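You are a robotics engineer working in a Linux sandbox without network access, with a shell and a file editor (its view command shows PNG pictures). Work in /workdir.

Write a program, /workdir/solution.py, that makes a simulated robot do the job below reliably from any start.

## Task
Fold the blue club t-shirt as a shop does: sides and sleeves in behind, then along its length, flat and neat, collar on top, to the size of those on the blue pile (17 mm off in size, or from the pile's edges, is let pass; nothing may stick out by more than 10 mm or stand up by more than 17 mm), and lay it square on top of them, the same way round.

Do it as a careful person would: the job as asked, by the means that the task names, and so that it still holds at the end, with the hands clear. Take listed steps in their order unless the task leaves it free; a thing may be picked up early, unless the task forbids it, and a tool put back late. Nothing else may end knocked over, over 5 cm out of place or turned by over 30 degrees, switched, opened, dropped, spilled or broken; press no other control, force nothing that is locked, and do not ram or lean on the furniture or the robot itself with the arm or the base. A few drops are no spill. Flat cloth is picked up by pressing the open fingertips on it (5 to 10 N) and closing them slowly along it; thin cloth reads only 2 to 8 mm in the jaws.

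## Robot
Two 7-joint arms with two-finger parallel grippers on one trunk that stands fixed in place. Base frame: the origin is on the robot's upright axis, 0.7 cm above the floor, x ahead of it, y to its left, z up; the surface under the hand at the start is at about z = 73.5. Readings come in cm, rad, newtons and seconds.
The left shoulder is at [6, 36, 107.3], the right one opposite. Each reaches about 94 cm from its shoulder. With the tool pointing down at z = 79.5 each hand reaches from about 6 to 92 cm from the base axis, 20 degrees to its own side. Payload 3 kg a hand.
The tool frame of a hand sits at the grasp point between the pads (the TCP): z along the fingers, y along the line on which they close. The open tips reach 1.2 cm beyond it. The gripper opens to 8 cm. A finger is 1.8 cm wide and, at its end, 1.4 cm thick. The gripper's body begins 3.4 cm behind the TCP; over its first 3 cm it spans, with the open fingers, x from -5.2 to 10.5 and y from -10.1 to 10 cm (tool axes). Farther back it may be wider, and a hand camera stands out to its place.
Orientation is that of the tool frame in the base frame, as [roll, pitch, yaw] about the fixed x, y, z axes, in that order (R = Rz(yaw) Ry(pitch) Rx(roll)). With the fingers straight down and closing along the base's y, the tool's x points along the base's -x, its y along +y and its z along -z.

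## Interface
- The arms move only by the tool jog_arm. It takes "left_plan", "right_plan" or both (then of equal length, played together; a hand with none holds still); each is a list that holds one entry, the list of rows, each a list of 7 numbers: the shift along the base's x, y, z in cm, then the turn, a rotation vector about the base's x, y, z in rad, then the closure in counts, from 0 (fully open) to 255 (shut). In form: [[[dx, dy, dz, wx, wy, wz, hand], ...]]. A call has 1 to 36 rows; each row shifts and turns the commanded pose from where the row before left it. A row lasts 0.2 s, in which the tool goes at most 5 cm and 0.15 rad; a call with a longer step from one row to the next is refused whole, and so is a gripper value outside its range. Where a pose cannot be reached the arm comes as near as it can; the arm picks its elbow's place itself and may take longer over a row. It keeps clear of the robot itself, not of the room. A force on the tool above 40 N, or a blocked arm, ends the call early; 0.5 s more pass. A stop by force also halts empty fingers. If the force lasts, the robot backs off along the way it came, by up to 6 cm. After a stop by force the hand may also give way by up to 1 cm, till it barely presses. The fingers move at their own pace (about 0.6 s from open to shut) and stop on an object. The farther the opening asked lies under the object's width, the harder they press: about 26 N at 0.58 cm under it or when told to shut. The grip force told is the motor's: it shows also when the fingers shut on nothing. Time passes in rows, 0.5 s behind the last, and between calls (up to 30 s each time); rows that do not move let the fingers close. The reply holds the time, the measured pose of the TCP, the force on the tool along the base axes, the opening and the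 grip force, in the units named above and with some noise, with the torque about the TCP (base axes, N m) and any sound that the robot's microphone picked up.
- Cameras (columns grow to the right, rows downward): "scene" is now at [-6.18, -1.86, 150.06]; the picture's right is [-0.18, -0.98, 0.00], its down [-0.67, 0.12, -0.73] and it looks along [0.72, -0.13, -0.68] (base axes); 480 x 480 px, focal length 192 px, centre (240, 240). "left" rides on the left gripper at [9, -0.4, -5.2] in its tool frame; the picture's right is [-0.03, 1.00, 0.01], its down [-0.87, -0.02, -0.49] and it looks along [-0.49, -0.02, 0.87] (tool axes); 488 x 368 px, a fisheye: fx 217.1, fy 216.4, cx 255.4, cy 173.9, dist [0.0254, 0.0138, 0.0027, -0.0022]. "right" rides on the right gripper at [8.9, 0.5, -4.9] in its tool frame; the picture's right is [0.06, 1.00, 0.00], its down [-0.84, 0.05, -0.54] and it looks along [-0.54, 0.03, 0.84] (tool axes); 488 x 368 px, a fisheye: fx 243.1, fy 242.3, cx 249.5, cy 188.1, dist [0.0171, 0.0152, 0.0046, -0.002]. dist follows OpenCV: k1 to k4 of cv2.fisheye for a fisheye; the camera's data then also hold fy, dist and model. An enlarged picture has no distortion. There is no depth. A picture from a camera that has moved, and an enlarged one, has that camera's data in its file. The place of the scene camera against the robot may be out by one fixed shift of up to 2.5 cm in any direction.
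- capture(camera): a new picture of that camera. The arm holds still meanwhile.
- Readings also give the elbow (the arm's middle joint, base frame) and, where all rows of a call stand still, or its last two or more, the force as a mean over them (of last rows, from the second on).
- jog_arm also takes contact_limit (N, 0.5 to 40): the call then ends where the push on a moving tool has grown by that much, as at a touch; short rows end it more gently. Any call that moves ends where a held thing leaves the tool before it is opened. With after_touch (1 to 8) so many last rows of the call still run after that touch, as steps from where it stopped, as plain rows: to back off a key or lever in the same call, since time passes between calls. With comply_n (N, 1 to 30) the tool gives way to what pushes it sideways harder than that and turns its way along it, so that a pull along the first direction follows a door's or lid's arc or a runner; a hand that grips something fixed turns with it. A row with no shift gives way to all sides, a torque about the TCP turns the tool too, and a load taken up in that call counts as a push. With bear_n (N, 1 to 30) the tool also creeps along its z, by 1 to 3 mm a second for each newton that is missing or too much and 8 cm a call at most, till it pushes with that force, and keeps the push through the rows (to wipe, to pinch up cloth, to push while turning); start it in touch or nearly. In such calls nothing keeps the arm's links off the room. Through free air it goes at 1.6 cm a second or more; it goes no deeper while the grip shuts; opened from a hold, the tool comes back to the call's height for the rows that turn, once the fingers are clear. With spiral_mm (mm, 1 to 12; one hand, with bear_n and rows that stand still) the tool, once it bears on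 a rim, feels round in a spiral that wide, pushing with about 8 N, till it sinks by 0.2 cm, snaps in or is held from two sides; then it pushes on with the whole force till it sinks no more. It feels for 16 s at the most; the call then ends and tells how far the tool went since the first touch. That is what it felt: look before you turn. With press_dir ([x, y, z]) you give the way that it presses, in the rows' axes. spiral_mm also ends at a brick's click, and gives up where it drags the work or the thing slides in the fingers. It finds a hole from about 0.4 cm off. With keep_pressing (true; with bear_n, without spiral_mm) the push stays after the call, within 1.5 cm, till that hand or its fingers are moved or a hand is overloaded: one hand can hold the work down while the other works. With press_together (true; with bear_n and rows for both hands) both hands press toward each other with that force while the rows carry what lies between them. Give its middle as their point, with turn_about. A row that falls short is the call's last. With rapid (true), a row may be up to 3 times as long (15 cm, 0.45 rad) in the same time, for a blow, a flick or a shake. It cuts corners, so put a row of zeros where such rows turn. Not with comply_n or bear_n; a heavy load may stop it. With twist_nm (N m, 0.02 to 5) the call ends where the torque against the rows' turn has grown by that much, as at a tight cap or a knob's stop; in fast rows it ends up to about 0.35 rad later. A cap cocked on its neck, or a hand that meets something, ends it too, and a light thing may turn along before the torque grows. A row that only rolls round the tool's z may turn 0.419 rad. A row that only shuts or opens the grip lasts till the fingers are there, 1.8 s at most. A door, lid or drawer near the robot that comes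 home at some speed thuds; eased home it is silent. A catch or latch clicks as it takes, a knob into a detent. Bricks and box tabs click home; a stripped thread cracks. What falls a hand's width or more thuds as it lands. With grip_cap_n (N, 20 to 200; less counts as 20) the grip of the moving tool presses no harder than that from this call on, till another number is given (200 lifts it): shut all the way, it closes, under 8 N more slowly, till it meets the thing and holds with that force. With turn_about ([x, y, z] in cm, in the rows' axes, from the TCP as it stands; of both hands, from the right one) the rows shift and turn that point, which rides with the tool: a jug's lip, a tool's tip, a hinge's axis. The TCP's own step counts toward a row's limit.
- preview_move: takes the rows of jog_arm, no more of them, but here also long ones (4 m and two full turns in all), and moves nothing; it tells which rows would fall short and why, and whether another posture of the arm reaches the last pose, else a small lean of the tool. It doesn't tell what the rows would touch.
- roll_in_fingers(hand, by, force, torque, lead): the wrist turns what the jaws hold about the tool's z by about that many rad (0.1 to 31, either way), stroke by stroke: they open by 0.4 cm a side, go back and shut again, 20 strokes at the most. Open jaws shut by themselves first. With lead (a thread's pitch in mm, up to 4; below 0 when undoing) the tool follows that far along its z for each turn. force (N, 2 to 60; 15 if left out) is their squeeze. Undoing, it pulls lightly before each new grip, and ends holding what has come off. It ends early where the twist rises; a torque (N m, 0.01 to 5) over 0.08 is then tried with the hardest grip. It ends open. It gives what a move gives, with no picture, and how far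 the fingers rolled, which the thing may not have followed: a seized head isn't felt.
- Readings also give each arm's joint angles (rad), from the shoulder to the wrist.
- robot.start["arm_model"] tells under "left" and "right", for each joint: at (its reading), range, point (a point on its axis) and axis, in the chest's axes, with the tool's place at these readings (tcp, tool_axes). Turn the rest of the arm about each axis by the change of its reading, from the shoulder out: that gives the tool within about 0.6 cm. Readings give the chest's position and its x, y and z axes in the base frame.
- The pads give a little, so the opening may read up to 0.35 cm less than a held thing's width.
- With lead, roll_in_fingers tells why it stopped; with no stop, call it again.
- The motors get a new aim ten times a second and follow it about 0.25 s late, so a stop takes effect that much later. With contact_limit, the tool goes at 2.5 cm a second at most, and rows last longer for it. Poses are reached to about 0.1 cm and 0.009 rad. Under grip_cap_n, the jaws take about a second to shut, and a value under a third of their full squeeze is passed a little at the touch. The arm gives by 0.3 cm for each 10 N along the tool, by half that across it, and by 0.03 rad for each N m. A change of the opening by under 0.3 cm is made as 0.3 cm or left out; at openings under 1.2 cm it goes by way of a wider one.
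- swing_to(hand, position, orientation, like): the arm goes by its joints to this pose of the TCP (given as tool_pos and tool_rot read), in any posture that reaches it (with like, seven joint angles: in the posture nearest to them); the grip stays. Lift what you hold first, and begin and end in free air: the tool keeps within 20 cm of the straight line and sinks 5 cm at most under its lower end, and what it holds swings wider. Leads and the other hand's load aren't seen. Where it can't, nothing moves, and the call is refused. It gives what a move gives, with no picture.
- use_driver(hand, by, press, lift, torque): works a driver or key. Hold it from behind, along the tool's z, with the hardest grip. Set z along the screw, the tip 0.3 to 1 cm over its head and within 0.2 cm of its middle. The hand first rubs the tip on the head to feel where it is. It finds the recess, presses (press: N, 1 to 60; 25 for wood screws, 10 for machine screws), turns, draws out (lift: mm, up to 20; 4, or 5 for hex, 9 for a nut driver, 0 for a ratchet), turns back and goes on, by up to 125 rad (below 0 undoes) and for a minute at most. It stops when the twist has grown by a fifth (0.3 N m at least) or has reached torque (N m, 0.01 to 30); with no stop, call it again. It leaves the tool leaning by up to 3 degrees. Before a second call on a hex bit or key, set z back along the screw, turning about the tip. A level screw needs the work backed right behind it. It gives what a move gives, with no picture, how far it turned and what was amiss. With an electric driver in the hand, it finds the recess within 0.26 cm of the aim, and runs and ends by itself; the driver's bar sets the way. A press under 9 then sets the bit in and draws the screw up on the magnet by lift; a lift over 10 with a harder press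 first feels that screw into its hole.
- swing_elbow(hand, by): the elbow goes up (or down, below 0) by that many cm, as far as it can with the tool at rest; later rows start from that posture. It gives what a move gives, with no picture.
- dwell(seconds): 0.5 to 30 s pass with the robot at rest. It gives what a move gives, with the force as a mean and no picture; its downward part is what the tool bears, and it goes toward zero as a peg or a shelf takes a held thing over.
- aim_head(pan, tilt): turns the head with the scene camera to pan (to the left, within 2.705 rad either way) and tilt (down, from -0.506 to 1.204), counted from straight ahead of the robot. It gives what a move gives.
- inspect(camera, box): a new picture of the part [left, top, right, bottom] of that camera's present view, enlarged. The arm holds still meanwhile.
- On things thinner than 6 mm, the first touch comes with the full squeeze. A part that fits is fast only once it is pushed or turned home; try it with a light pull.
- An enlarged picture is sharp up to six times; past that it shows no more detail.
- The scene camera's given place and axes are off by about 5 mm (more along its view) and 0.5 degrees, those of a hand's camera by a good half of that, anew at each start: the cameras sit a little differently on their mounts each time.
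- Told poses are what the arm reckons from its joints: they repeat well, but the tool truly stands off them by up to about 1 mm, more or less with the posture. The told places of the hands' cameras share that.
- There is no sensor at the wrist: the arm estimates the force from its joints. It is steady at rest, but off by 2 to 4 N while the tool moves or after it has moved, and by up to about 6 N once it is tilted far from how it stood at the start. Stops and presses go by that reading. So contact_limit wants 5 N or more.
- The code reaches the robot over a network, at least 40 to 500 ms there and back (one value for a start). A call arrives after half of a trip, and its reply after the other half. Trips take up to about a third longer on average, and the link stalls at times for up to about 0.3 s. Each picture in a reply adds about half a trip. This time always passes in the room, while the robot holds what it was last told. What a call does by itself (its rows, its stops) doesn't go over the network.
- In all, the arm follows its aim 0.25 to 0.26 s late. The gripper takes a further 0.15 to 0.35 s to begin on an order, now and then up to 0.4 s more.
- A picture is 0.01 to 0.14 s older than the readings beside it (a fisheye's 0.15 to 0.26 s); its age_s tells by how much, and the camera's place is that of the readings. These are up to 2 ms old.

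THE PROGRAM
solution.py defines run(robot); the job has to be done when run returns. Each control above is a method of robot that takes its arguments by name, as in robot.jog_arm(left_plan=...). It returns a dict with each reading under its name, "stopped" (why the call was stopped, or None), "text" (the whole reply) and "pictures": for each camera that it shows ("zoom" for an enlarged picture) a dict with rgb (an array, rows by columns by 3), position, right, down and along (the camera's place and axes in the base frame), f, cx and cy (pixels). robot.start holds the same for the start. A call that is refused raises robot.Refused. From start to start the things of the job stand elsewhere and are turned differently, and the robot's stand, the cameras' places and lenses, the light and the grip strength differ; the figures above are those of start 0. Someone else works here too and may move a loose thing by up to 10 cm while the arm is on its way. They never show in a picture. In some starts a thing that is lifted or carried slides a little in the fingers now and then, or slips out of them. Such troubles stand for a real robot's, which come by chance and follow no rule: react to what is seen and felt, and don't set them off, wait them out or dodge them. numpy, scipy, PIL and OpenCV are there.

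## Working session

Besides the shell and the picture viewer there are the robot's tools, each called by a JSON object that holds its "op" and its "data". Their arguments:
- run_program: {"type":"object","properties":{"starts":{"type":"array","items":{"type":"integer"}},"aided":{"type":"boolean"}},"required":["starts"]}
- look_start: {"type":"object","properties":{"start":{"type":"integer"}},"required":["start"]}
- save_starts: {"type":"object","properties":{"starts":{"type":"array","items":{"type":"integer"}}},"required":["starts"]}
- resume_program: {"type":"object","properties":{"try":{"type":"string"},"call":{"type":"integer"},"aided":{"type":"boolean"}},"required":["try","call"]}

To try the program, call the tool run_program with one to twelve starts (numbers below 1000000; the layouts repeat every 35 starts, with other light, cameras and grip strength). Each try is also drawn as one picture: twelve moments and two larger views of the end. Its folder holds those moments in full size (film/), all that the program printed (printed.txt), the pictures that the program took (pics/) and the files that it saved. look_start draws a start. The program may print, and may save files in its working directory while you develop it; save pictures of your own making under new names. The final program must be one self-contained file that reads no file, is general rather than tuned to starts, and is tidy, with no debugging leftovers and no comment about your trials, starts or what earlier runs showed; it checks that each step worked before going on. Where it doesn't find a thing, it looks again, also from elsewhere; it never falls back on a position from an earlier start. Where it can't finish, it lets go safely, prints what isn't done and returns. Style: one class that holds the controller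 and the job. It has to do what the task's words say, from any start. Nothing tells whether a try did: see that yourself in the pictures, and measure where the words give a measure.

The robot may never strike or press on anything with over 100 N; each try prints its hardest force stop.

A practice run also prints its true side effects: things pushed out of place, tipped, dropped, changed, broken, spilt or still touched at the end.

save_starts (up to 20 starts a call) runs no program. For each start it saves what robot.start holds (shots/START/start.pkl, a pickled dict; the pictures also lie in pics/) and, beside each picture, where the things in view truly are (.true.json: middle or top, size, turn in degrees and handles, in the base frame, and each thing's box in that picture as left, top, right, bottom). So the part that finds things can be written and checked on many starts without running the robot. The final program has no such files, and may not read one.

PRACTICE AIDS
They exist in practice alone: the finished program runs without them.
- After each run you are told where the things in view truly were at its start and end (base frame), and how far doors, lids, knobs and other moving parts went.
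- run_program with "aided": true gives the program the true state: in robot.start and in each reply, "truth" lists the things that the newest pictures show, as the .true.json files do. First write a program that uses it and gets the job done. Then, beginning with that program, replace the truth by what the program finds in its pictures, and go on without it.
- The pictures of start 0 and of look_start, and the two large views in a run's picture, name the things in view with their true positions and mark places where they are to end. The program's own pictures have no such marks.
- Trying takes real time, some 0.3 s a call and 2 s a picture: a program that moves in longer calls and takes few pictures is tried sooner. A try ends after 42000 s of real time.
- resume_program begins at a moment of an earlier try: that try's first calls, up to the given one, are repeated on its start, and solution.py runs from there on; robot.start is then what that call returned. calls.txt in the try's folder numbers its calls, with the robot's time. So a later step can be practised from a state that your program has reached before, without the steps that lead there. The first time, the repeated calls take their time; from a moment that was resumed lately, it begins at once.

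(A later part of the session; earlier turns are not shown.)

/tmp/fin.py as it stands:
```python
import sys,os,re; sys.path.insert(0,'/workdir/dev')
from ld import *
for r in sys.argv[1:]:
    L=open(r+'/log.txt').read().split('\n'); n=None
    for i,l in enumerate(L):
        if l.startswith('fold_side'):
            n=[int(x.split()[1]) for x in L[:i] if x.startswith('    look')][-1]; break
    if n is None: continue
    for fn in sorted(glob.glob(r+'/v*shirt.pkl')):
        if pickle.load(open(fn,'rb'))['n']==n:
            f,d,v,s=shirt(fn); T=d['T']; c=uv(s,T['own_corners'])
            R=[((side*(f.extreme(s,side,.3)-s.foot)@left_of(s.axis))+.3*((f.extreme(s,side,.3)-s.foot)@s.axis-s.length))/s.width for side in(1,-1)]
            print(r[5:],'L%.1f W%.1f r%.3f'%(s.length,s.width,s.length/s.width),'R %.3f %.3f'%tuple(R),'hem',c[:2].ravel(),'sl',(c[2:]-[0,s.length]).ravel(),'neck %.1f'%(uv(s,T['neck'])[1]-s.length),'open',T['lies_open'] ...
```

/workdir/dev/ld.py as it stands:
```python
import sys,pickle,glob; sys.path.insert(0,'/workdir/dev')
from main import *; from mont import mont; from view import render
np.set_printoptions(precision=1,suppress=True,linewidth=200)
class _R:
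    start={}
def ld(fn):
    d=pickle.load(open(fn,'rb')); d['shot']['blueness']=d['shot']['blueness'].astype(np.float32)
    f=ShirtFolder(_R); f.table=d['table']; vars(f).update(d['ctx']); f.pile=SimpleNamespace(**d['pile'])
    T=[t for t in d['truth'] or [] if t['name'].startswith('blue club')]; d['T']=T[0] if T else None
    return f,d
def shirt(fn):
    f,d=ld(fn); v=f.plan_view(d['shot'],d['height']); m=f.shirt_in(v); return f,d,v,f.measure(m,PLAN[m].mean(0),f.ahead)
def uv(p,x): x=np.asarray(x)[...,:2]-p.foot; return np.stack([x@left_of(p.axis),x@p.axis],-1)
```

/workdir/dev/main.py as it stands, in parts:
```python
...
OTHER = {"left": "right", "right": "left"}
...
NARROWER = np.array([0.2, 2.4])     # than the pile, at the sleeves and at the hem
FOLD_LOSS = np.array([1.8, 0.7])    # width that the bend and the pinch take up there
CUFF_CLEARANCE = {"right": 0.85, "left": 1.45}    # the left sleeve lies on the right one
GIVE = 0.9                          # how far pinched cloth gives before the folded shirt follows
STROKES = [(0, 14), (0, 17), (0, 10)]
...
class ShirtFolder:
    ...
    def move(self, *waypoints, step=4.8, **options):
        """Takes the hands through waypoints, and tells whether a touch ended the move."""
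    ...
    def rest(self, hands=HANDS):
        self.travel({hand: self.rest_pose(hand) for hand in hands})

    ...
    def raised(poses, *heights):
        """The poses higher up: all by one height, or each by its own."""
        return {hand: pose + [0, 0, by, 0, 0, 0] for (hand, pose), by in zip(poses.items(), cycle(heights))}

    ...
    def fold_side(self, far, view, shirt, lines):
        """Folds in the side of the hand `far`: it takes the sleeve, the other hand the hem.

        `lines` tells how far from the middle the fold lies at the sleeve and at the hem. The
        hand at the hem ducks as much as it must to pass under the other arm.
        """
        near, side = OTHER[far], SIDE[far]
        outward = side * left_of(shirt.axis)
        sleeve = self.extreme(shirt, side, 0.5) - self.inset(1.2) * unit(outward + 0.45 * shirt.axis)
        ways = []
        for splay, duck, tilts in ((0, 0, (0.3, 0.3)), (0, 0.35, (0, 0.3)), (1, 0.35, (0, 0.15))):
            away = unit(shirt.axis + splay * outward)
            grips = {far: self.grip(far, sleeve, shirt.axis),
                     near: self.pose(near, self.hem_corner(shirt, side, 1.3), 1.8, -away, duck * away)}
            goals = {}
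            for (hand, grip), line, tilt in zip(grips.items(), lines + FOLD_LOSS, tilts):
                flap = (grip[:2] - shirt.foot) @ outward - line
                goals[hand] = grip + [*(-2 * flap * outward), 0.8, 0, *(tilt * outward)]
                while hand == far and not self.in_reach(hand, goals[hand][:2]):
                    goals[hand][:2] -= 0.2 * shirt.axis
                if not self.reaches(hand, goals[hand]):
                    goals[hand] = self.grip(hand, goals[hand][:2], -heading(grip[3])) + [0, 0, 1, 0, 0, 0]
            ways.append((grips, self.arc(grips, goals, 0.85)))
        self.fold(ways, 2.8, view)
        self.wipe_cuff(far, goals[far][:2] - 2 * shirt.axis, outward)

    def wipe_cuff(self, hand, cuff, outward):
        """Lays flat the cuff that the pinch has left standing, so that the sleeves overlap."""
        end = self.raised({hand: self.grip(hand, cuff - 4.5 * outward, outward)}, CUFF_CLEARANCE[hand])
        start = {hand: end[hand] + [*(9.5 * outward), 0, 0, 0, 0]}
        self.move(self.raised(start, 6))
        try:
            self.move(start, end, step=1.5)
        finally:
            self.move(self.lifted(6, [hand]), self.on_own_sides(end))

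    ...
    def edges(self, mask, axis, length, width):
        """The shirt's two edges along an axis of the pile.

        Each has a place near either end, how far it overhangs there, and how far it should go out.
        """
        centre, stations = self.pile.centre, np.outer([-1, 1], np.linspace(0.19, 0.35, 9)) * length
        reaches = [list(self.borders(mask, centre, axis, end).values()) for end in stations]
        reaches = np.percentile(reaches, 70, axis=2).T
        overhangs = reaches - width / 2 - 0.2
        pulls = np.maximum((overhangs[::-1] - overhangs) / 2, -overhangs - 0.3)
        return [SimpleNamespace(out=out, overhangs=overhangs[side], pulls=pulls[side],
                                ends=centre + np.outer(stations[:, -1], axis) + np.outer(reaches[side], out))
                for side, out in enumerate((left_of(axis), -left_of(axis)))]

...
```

```bash
cd /workdir && cat dev/hook.py; cat dev/build.sh; cat dev/fin.py; ls tries 2>/dev/null | tail -20
```

```text
# ---- development hook ----
import time, pickle, traceback
_log=open('log.txt','w',buffering=1)
_arm=open('arm.txt','w',buffering=1)
def print(*a): _log.write(' '.join(map(str,a))+'\n')
np.set_printoptions(precision=1,suppress=True,linewidth=200)
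class Stop(BaseException): pass
def _brief(r):
    if isinstance(r,SimpleNamespace) and hasattr(r,'length'):
        return 'c%s a%.1f L%.1f W%.1f'%(r.centre,np.degrees(bearing(r.axis)),r.length,r.width)+(' h%.2f e%s ea%.1f'%(r.height,r.emblem.centre,r.emblem.area) if hasattr(r,'height') else '')
    if isinstance(r,tuple): return ' '.join(_brief(x) for x in r)
    if isinstance(r,(bool,np.bool_,str,float,int)): return str(r)
    return ''
class Dev(ShirtFolder):
    EXTRA=False; REDO=None; LIMIT=1e9; STOP_AT=None; REAL=1e9
    def __init__(s,robot):
        super().__init__(robot); s.n=0; s.t0=time.time(); s.k=0; s.depth=0; s.marks=None
    def call(s,name,**k):
        if s.state.get('t',0)>s.LIMIT or time.time()-s.t0>s.REAL: raise Stop('limit')
        s.n+=1; t=s.state.get('t',0)
        if name=='swing_to': print('      swing',s.n,k['hand'],np.array(s.state[k['hand']+'_joint angles']))
        r=super().call(name,**k)
        for l in r['text'].split('\n'):
            if not l.startswith(('t:','left_','right_','chest','head','taken','left joints','right joints','stops so far','hardest press','every row')) and 'of its own' not in l and 'as was asked' not in l: print('      >',s.n,name,l.replace('out of reach, approached as far as the arm can','').replace('; another posture of the arm reaches the last pose','')[:130])
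        if name in('jog_arm','swing_to'):
            c=99 if s.mat is None else np.array(s.state['right_elbow'][:2])@left_of(s.ahead)-s.mat+100
            _arm.write('%d %s t%.1f wall %.0f '%(s.n,name[:5],s.state['t'],c)+' | '.join('%s e%s q%s'%(s.now(h),np.array(s.state[h+'_elbow']).round(),np.array(s.state[h+'_joint angles'])) for h in HANDS)+'\n')
            if c<11: print('      ! elbow to wall %.0f'%c,s.n)
        return r
    def truth(s):
        for t in s.state.get('truth',[]):
            if t['name'].startswith('blue club'): return t
    def picture(s,cam):
        s.shot=super().picture(cam); s.shot['name']=cam; return s.shot
    def keep(s,tag,height=0.4,centre=None):
        s.k+=1; sh={k:v for k,v in s.shot.items()}
        s.kept=dict(tag=tag,shot=sh,table=s.table,height=height,centre=centre,truth=s.state.get('truth'),pinch=[],n=s.n,
                    ctx={k:getattr(s,k) for k in ('ahead','near','mat','origin','shirt_at','camera_shift','view_lean')},pile=s.slim(s.pile),hands={h:s.now(h) for h in HANDS})
        s.kept['shot']['blueness']=sh['blueness'].astype(np.float16); s.flush()
    def slim(s,p): return None if p is None else {k:v for k,v in vars(p).items() if k!='mask'}
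    def flush(s): pickle.dump(s.kept,open('v%02d_%s.pkl'%(s.k,s.kept['tag']),'wb'))
    def look_at_shirt(s,height=FLAT):
        v,p=super().look_at_shirt(height); s.keep('shirt',height,s.shirt_at); t=s.truth()
        print('    look',s.n,_brief(p),'area %.0f'%(p.mask.sum()/25),'flat/sl',int(s.body_is_flat(p)),'%.3f %.3f off %.1f'%(s.sleeve_reach(p,1),s.sleeve_reach(p,-1),s.offset(p)),'open',t and t['lies_open'],'top %.1f'%(t['top_z']-s.table) if t else '')
        return v,p
    def look_at_pile(s):
        super().look_at_pile(); s.keep('pile',s.pile.height-.7,s.pile.centre); print('    pile',s.n,_brief(s.pile))
    def follow_pile(s):
        e=s.pile.emblem.centre; s.EXTRA and s.zoom(s.now('right')[:2],18); super().follow_pile(); s.keep('over',s.pile.height,s.pile.centre); f=s.emblem_near(s.shot,s.pile.height,e); t=s.truth()
        print('    over: emblem moved',f and (f.centre-e,round(f.area/s.pile.emblem.area,2)),'hang',t and (s.tool('right')[0][2]-np.array([t['neck']]+t['own_corners'][:2])[:,2]))
    def look_at_stack(s):
        r=super().look_at_stack(); p=s.pile
        print('    stack',s.n,*[n+'%+.1f%+.1f'%tuple(e.overhangs) for n,e in zip('LRFC',r.edges)],'p%.1f bulge %.1f e%+.1f'%(max(e.pulls.max() for e in r.edges),r.bulge,r.emblem.width-p.emblem.width))
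        return r
    def recognise(s,p):
        f=super().recognise(p); print('    fit %.2f axis %.0f crease %d hem %d sleeves %d'%(f.match,np.degrees(bearing(f.axis)),f.crease,len(f.hem),len(f.sleeves))); return f
    def press(s,grips,*a,**k):
        s.kept['pinch']+=[g for g in grips.values()]; s.flush(); super().press(grips,*a,**k)
    def release(s,hands,*a,**k):
        if s.pile and len(hands)==1 and np.linalg.norm(s.now('right')[:2]-s.pile.centre)<11 and s.closure['right']==255: print('    rel',uv(s.pile,s.now('right')),'w',s.state['right_gripper_width'])
        s.lastw={h:s.state[h+'_gripper_width'] for h in HANDS}; super().release(hands,*a,**k)
    def plan_view(s,shot,height=FLAT):
        s.lastview=super().plan_view(shot,height)
        if height==0.8: s.keep('trail',0.8,s.spot(16,0))
        return s.lastview
    def pinch(s,grips,opening,view=None,**k):
        t=s.state['t']
        try: super().pinch(grips,opening,view,**k)
        except RuntimeError: print('    MISS',getattr(s,'lastw','')); raise
        finally:
            m=''
            if view is not None:
                a=s.lastview.seen&(np.linalg.norm(PLAN-next(iter(grips.values()))[:2],axis=2)<6); m='diff %.2f'%np.mean(s.lastview.cloth[a]!=view.cloth[a])
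            print('    pinch',s.n,m,*['%s %s lean%.2f F%.0f w%.2f'%(h[0],s.now(h)[:3],np.linalg.norm(s.now(h)[4:]),s.state[h+'_force'][2],s.state[h+'_gripper_width']) for h in grips],'dt %.1f'%(s.state['t']-t))
    def survey(s):
        super().survey(); s.keep('pile',s.pile.height-.7,s.pile.centre)
        print('    table %.2f yaw %.1f near %.1f mat %.1f origin %s pile %s'%(s.table,np.degrees(bearing(s.ahead)),s.near,s.mat,s.origin,_brief(s.pile)))
    def zoom(s,xy,h=2,R=17):
        c=s.call('capture',camera='scene')['pictures']['scene']; d=np.r_[xy,s.table+h]-c['position']; z=d@c['along']
        u,v=c['cx']+c['f']*(d@c['right'])/z,c['cy']+c['f']*(d@c['down'])/z; r=c['f']*R/z
        s.call('inspect',camera='scene',box=[int(u-r),int(v-r),int(u+r),int(v+r)])
    def top(s,tag):
        s.call('capture',camera='right'); t=s.truth(); print('    top',tag,s.n,t and '%.1f'%(t['top_z']-s.table),t and (np.array(t['own_corners'])[:,2]-s.table))
    def hm(s,tag):
        shots=[]
        for dx,dy in((0,-3),(0,9),(8,3)):
            c=s.picture_from_above(s.pile.centre+[dx,0],22,dy); shots.append({k:v for k,v in c.items() if k not in('blueness','brightness','gripper')})
        s.nh=getattr(s,'nh',0)+1; pickle.dump(shots,open('hm_%02d_%s.pkl'%(s.nh,tag),'wb')); t=s.truth()
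        if t: print('    hm',tag,s.n,'top %.1f'%(t['top_z']-s.table),'neck',uv(s.pile,t['neck']),'hem',uv(s.pile,t['own_corners'][:2])[:,1],'foldc',np.sort(uv(s.pile,t['corners'])[:,1])[:2])
    def relief(s,centre,*a):
        shots=[]; inner=s.picture
        def pic(c): shots.append(inner(c)); return shots[-1]
        s.picture=pic
        try: r=super().relief(centre,*(a or (0,11)))
        finally: del s.picture
        s.nh=getattr(s,'nh',0)+1; H=r[1]; t=s.truth(); m=H[H!=0]
        pickle.dump([{k:v for k,v in c.items() if k not in('blueness','brightness')} for c in shots],open('hm_%02d_%s.pkl'%(s.nh,getattr(s,'tag','')),'wb'))
        pl=[x['top_z']-s.table for x in s.state.get('truth',[]) if 't-shirt' in x['name'] and x is not t]
        print('    relief',s.nh,getattr(s,'tag',''),'n%d mid %.1f med %.1f max %.1f'%(s.n,s.height_at(H,centre),np.median(m),m.max()),end_truth(s,t) if s.pile and t else np.array(pl))
        return r
    def final_zoom(s):
        s.zoom(s.pile.centre,5)
        for t in s.state.get('truth',[]):
            if 't-shirt' in t['name']: print('    truth',{k:v for k,v in t.items() if k not in('box','name')})
def end_truth(s,t): return 'top %.1f neck %s hem %s foldc %s'%(t['top_z']-s.table,uv(s.pile,t['neck']),uv(s.pile,t['own_corners'][:2]).mean(0),np.sort(uv(s.pile,t['corners'])[:,1])[:2])
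def _stage(name):
    inner=getattr(Dev,name)
    def f(s,*a,**k):
        print('%s n%d t%.0f real%.0f'%(name,s.n,s.state.get('t',0),time.time()-s.t0),*[x for x in a if isinstance(x,(str,float)) or type(x)==int and x>0])
        if name==s.STOP_AT: raise Stop(name)
        if name=='square_up' and s.EXTRA: s.tag='laid'; s.relief(s.pile.centre); s.tag=''
        try: r=inner(s,*a,**k)
        finally:
            if name=='square_up': s.keep('stack',s.pile.height+1.7,s.pile.centre)
        if name=='square_up' and s.REDO and s.REDO(s): s.REDO=None; raise RuntimeError('forced redo')
        if _brief(r): print('    ->',_brief(r))
        return r
    setattr(Dev,name,f)
for _n in 'survey pick draw_out lay_hanging_side_out lay_away lay_toward draw_taut slide tug flip lay_by_shoulders fold_side fold_length carry_to_pile tweak square_up take_off_pile let_go'.split():
    if hasattr(Dev,_n): _stage(_n)
def go(d,f):
    try: f()
    except Stop as e: print('STOP',e)
    except Exception: print(traceback.format_exc())
    print('end n%d t%.0f real%.0f'%(d.n,d.state.get('t',0),time.time()-d.t0)); d.LIMIT=d.REAL=1e9
    if d.pile is not None: d.final_zoom()
def run(robot):
    d=Dev(robot); go(d,d.run)
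def uv(p,x): x=np.asarray(x)[...,:2]-p.foot; return np.stack([x@left_of(p.axis),x@p.axis],-1)
cd /workdir; cat dev/main.py dev/hook.py > solution.py; echo "$1" >> solution.py; python3 -c "import ast;ast.parse(open('solution.py').read())"
# fin.py COLS runs -> last top view of the stack (enhanced) + oblique views, from pics/
import sys,glob,json,cv2,numpy as np
ims=[]
for r in sys.argv[2:]:
    fs=sorted(glob.glob(r+'/pics/*right.png'))[-3:]; col=[]
    for fn in fs[-1:]:
        im=cv2.imread(fn).astype(float); b=np.log((im[...,0]+6)/(im[...,2]+6)); m=np.uint8(b-np.percentile(b,30)>.4); n,l,st,c=cv2.connectedComponentsWithStats(m); x,y=c[1+st[1:,4].argmax()]
        M=np.float32([[1.5,0,195-1.5*x],[0,1.5,195-1.5*y]]); o=cv2.warpAffine(im,M,(390,390),flags=cv2.INTER_CUBIC); g=np.median(im[m>0].max(1))
        col.append(np.uint8((o/g*150).clip(0,255)))
    o=np.vstack(col); cv2.putText(o,r.split('start')[1],(3,20),0,.7,(0,0,255),2); ims.append(o)
n=int(sys.argv[1]); ims+=[ims[0]*0]*(-len(ims)%n); cv2.imwrite('/tmp/m.png',np.vstack([np.hstack(ims[i:i+n]) for i in range(0,len(ims),n)]))
```

```bash
cd /workdir && python3 dev/sw.py 055; python3 dev/sw.py 057; cat dev/sw.py; grep -h "stack\|tweak" runs/065_start*/log.txt | cut -c1-120 | head -70
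```

```text
55:132 W0 31.2 hem0 31.0 e1 [13.3  7.6] strip [13.9  8.1] mid 7.1
55:138 W0 31.4 hem0 31.5 e1 [0.6 1.2] strip [0.6 1.4] mid -0.7
55:143 W0 31.3 hem0 31.1 e1 [0.5 1. ] strip [0.8 1.4] mid -0.4
55:144 W0 31.5 hem0 31.5 e1 [0.  1.1] strip [1.  0.3] mid -1.6
55:145 W0 31.5 hem0 31.5 e1 [0.6 1.6] strip [0.1 1.2] mid -1.0
55:148 W0 31.7 hem0 32.0 e1 [-0.9  0. ] strip [-0.9  1. ] mid -1.3
55:152 W0 31.6 hem0 31.8 e1 [-0.3  0.3] strip [0.6 1.5] mid -0.2
55:153 W0 31.8 hem0 31.9 e1 [0.1 0.6] strip [0.8 2. ] mid -0.0
55:154 W0 31.5 hem0 31.5 e1 [-0.4  0.3] strip [1.2 1.7] mid -0.1
55:157 W0 31.8 hem0 31.5 e1 [-0.5 -0.3] strip [1.2 1.1] mid -0.4
55:159 W0 31.5 hem0 31.4 e1 [-0.3 -0.1] strip [0.7 1.3] mid -0.9
55:162 W0 30.1 hem0 28.8 e1 [0.4 0.5] strip [1.2 1.8] mid 0.2
57:163 W0 31.4 hem0 31.2 e1 [-0.2  0.1] strip [0.4 1.6] mid -0.4
57:164 W0 31.4 hem0 31.4 e1 [0.5 1. ] strip [2.  2.8] mid 1.1
57:165 W0 31.8 hem0 32.0 e1 [-0.9  0.2] strip [0.2 1.6] mid -0.6
57:166 W0 31.8 hem0 31.9 e1 [-0.8 -0.4] strip [-0.   0.3] mid -1.2
57:167 W0 31.6 hem0 31.7 e1 [0.2 1.7] strip [-0.   0.9] mid -1.3
57:168 W0 31.7 hem0 31.6 e1 [-0.7  0. ] strip [0.5 0.7] mid -0.6
57:169 W0 31.4 hem0 31.2 e1 [0.1 1.3] strip [0.5 1.4] mid -0.4
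57:170 W0 32.0 hem0 32.1 e1 [-0.3  0.5] strip [-1.2 -0.2] mid -2.3
57:171 W0 31.6 hem0 31.5 e1 [-0.5  0.1] strip [0.4 0.4] mid -1.3
57:172 W0 31.8 hem0 31.6 e1 [-0.2  0.7] strip [0.8 0.6] mid -1.2
57:173 W0 31.8 hem0 31.9 e1 [-0.   0.3] strip [1.2 1.7] mid -0.1
57:174 W0 31.9 hem0 31.7 e1 [-1.2 -1.1] strip [1.1 0.7] mid -0.9
# widths at sleeves/mid/hem after each side fold, against what was wanted
import sys; sys.path.insert(0,'dev')
from ld import *
from multiprocessing import Pool
def one(r):
  try:
    fs=sorted(glob.glob(r+'/v*.pkl')); i=[k for k,x in enumerate(fs) if x.endswith('pile.pkl')][1]
    f,d,v,s0=shirt(fs[i+1]); _,_,_,s1=shirt(fs[i+2]); _,_,_,s2=shirt(fs[i+3])
    w=(f.pile.width-NARROWER)/2; l0=f.side_lines(s0); l1=f.side_lines(s1); l2=f.side_lines(s2)
    e1=l1['right']+l1['left'][1]-s0.width/2-w
    return '%s W0 %.1f hem0 %.1f e1 %s strip %s mid %.1f'%(r[6:8]+':'+r[-3:],s0.width,l0['left'][1]+l0['right'][1],e1,l2['left']+l2['right']-2*w,s2.width-f.pile.width)
  except Exception as e: return r+' -'
with Pool(8) as P: print(*P.map(one,sorted(sum((glob.glob('runs/%s_*'%n) for n in sys.argv[1:]),[]))),sep='\n')
    stack 267 L-0.7-1.4 R+0.2+0.0 F+0.8+0.2 C-0.6-0.3 p1.1 bulge 0.6 e+0.3
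tweak n267 t513 real3328 2.200000000000003
    stack 285 L-0.4-0.9 R-0.1-1.2 F+0.7+0.5 C-0.6-0.3 p0.9 bulge 0.5 e+0.2
tweak n285 t551 real3584 2.200000000000003
    stack 303 L-0.5-1.2 R+0.1-0.1 F+0.8+0.5 C-0.9-0.1 p0.9 bulge 0.7 e+0.2
tweak n303 t590 real3765 2.100000000000003
    stack 322 L-0.4-1.0 R-0.0-1.2 F+0.7+0.6 C-0.8-0.4 p0.9 bulge 0.6 e+0.2
tweak n322 t631 real3954 2.100000000000003
    stack 340 L-0.5-1.5 R+0.3+0.2 F+0.9+0.5 C-0.9-0.3 p1.2 bulge 0.8 e+0.3
    stack 237 L-0.8-1.5 R+0.5+0.1 F+0.6+0.2 C-0.7-0.9 p1.2 bulge 0.8 e-0.2
tweak n237 t439 real2991 2.3000000000000034
    stack 255 L-0.5-0.7 R+0.3-0.3 F+0.7+0.4 C-0.7-0.7 p0.7 bulge 0.5 e+0.1
    stack 235 L-0.6-1.2 R+0.0-0.2 F+0.6+0.7 C-0.5-0.6 p0.9 bulge 0.9 e+0.0
tweak n235 t401 real2979 2.0000000000000044
    stack 253 L+0.1+0.0 R-0.4-1.1 F+0.6+1.0 C-0.6-0.7 p0.8 bulge 0.8 e+0.2
tweak n253 t435 real3286 2.0000000000000044
    stack 273 L+0.0-0.4 R-0.4-1.1 F+0.4+0.9 C-0.4-0.3 p0.8 bulge 0.7 e+0.2
tweak n273 t477 real3612 1.900000000000004
    stack 291 L-0.4-1.2 R+0.0-0.8 F+0.4+0.7 C-0.3-0.1 p0.9 bulge 0.7 e+0.2
tweak n291 t512 real3793 1.8000000000000043
    stack 309 L+0.0-0.4 R-0.3-1.0 F+0.4+0.8 C-0.2-0.1 p0.7 bulge 0.6 e+0.2
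    stack 235 L-0.4-1.3 R+1.0+1.4 F+0.1-0.8 C+1.0+1.2 p1.3 bulge 0.9 e+0.3
tweak n235 t441 real3024 2.100000000000003
    stack 255 L+0.4-0.0 R+0.3+0.7 F+0.1-0.3 C+1.5+1.2 p0.8 bulge 0.9 e+0.3
    stack 240 L+0.2-0.4 R-0.5-0.2 F-1.3-1.2 C+1.8+1.8 p1.5 bulge 0.9 e+0.3
tweak n240 t469 real3296 2.200000000000003
    stack 267 L-0.2-0.2 R-0.6-0.2 F+1.0+0.9 C-0.8-0.7 p0.9 bulge 0.4 e+0.2
tweak n267 t534 real3715 2.200000000000003
    stack 291 L-0.1-0.2 R-0.4-0.2 F+0.8+0.7 C-0.2+0.2 p0.5 bulge 0.3 e+0.4
    stack 231 L-1.1-1.7 R+1.7+2.1 F+0.5-0.9 C+0.7+0.3 p1.9 bulge 0.9 e+0.2
tweak n231 t408 real2944 2.3000000000000034
    stack 249 L+0.1-0.6 R+0.6+1.0 F+0.5-0.7 C+0.5+1.2 p1.0 bulge 0.9 e+0.1
tweak n249 t444 real3280 2.3000000000000034
    stack 267 L+0.2+0.2 R+0.7+0.9 F+1.2+0.4 C+0.1+0.3 p0.6 bulge 0.9 e+0.2
    stack 267 L+0.4-0.2 R-0.5+0.2 F+0.7-0.1 C-1.0-0.7 p0.8 bulge 0.8 e+0.1
tweak n267 t494 real3336 2.0000000000000036
    stack 285 L+0.4-0.1 R-0.4-0.1 F+0.6-0.1 C-1.2-0.7 p0.9 bulge 0.7 e+0.0
tweak n285 t532 real3599 2.0000000000000036
    stack 303 L+0.4+0.1 R-0.4-0.3 F+0.2-0.2 C-0.9-0.5 p0.6 bulge 0.5 e-0.1
    stack 239 L+1.3-0.9 R-0.6+0.9 F-1.1-1.5 C+0.5+1.4 p1.5 bulge 0.6 e+0.1
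tweak n239 t421 real3041 2.0000000000000027
    stack 261 L+0.8-0.3 R-0.6+0.4 F+0.3-0.0 C-0.4+0.5 p0.7 bulge 0.9 e-0.1
    stack 265 L-0.0-0.8 R-1.7-0.1 F+0.6+0.3 C-0.8-0.1 p1.4 bulge 0.6 e-0.1
tweak n265 t457 real3142 2.100000000000003
    stack 287 L-2.0-1.7 R-0.0+0.4 F+0.9+1.3 C-0.8-1.1 p1.7 bulge 0.7 e-0.1
tweak n287 t502 real3497 2.0000000000000036
    stack 309 L-1.6-1.2 R-0.4+0.1 F+1.0+1.3 C-0.9-1.1 p1.3 bulge 0.7 e-0.4
tweak n309 t543 real3718 2.0000000000000036
    stack 331 L-1.0+0.6 R-0.9-0.8 F+0.9+1.3 C-1.2-1.1 p1.2 bulge 0.9 e-0.9
    stack 360 L-1.0-0.3 R-0.8-1.1 F+0.9+1.3 C-1.2-1.1 p1.2 bulge 0.6 e-0.4
    stack 272 L-0.0-1.4 R+0.3+0.1 F+0.2-0.8 C-1.2-0.4 p1.1 bulge 0.8 e+0.1
tweak n272 t521 real3508 2.100000000000003
    stack 290 L+0.1-1.1 R+0.1-0.9 F+0.5-0.2 C-1.2-0.2 p0.9 bulge 0.7 e-0.1
tweak n290 t559 real3732 2.100000000000003
    stack 309 L-0.0-1.3 R+0.4-0.7 F+0.3-0.6 C-0.4-0.1 p1.0 bulge 0.6 e-0.1
tweak n309 t598 real3924 2.200000000000003
    stack 327 L-0.0-1.0 R+0.4-1.1 F+0.4-0.6 C-0.6+0.0 p0.8 bulge 0.6 e-0.1
tweak n327 t635 real4113 2.200000000000003
    stack 346 L-0.0-1.7 R+0.6+0.3 F+0.5-0.6 C-0.7-0.2 p1.4 bulge 0.8 e+0.3
    stack 657 L-1.1-1.2 R+0.7+0.7 F+0.6+1.0 C-0.5-0.7 p1.0 bulge 0.6 e+0.4
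tweak n657 t1321 real6614 1.9000000000000057
    stack 675 L-0.4-0.0 R+0.1+0.0 F+0.6+1.0 C-0.6-0.8 p0.9 bulge 0.4 e+0.2
tweak n675 t1359 real6793 2.000000000000006
    stack 696 L-0.3-0.6 R+0.1-0.2 F+0.4+0.6 C-0.1-0.2 p0.4 bulge 0.7 e+0.2
    stack 261 L-0.1-0.4 R-0.2+0.4 F-0.8-1.0 C+0.3+0.7 p0.8 bulge 0.5 e+0.0
tweak n261 t466 real3467 2.200000000000003
    stack 281 L-0.3-0.3 R-0.1+0.2 F-0.4-0.5 C+0.5+0.6 p0.6 bulge 0.7 e+0.1
    stack 266 L-0.0-0.2 R-1.0-0.4 F-0.9-0.9 C+0.8+1.6 p1.3 bulge 0.5 e-0.0
tweak n266 t467 real3183 2.200000000000003
    stack 284 L-0.0+0.1 R-1.0-0.6 F+1.1+0.9 C-0.4-0.3 p0.8 bulge 0.5 e+0.2
```

```bash
cd /workdir && cat > /tmp/p.py <<'E'
exec(open('dev/p.py').read())
rep('''FOLD_LOSS = np.array([1.8, 0.7])    # width that the bend and the pinch take up there
CUFF_CLEARANCE = {"right": 0.85, "left": 1.45}    # the left sleeve lies on the right one
''','''FOLD_LOSS = {"right": [2.2, 0.7], "left": [1.6, 0.7]}    # width that bend and pinch take up there
CUFF_CLEARANCE = {"right": 1.15, "left": 1.55}           # the left sleeve lies on the right one
''')
rep('lines + FOLD_LOSS, tilts','lines + FOLD_LOSS[far], tilts')
rep('''        self.move(self.raised(start, 6))
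        try:''','''        self.rest([OTHER[hand]])
        self.move(self.raised(start, 6))
        try:''')
rep('''        pulls = np.maximum((overhangs[::-1] - overhangs) / 2, -overhangs - 0.3)
''','''        pulls = (overhangs[::-1] - overhangs) / 2
''')
save()
E
python3 /tmp/p.py && diff dev/main.py dev/main_065.py; cp dev/main.py dev/main_066.py; sh dev/build.sh "Dev.REAL=8000"
```

```text
44,45c44,45
< FOLD_LOSS = {"right": [2.2, 0.7], "left": [1.6, 0.7]}    # width that bend and pinch take up there
< CUFF_CLEARANCE = {"right": 1.15, "left": 1.55}           # the left sleeve lies on the right one
---
> FOLD_LOSS = np.array([1.8, 0.7])    # width that the bend and the pinch take up there
> CUFF_CLEARANCE = {"right": 0.85, "left": 1.45}    # the left sleeve lies on the right one
1108c1108
<             for (hand, grip), line, tilt in zip(grips.items(), lines + FOLD_LOSS[far], tilts):
---
>             for (hand, grip), line, tilt in zip(grips.items(), lines + FOLD_LOSS, tilts):
1123d1122
<         self.rest([OTHER[hand]])
1284c1283
<         pulls = (overhangs[::-1] - overhangs) / 2
---
>         pulls = np.maximum((overhangs[::-1] - overhangs) / 2, -overhangs - 0.3)
```

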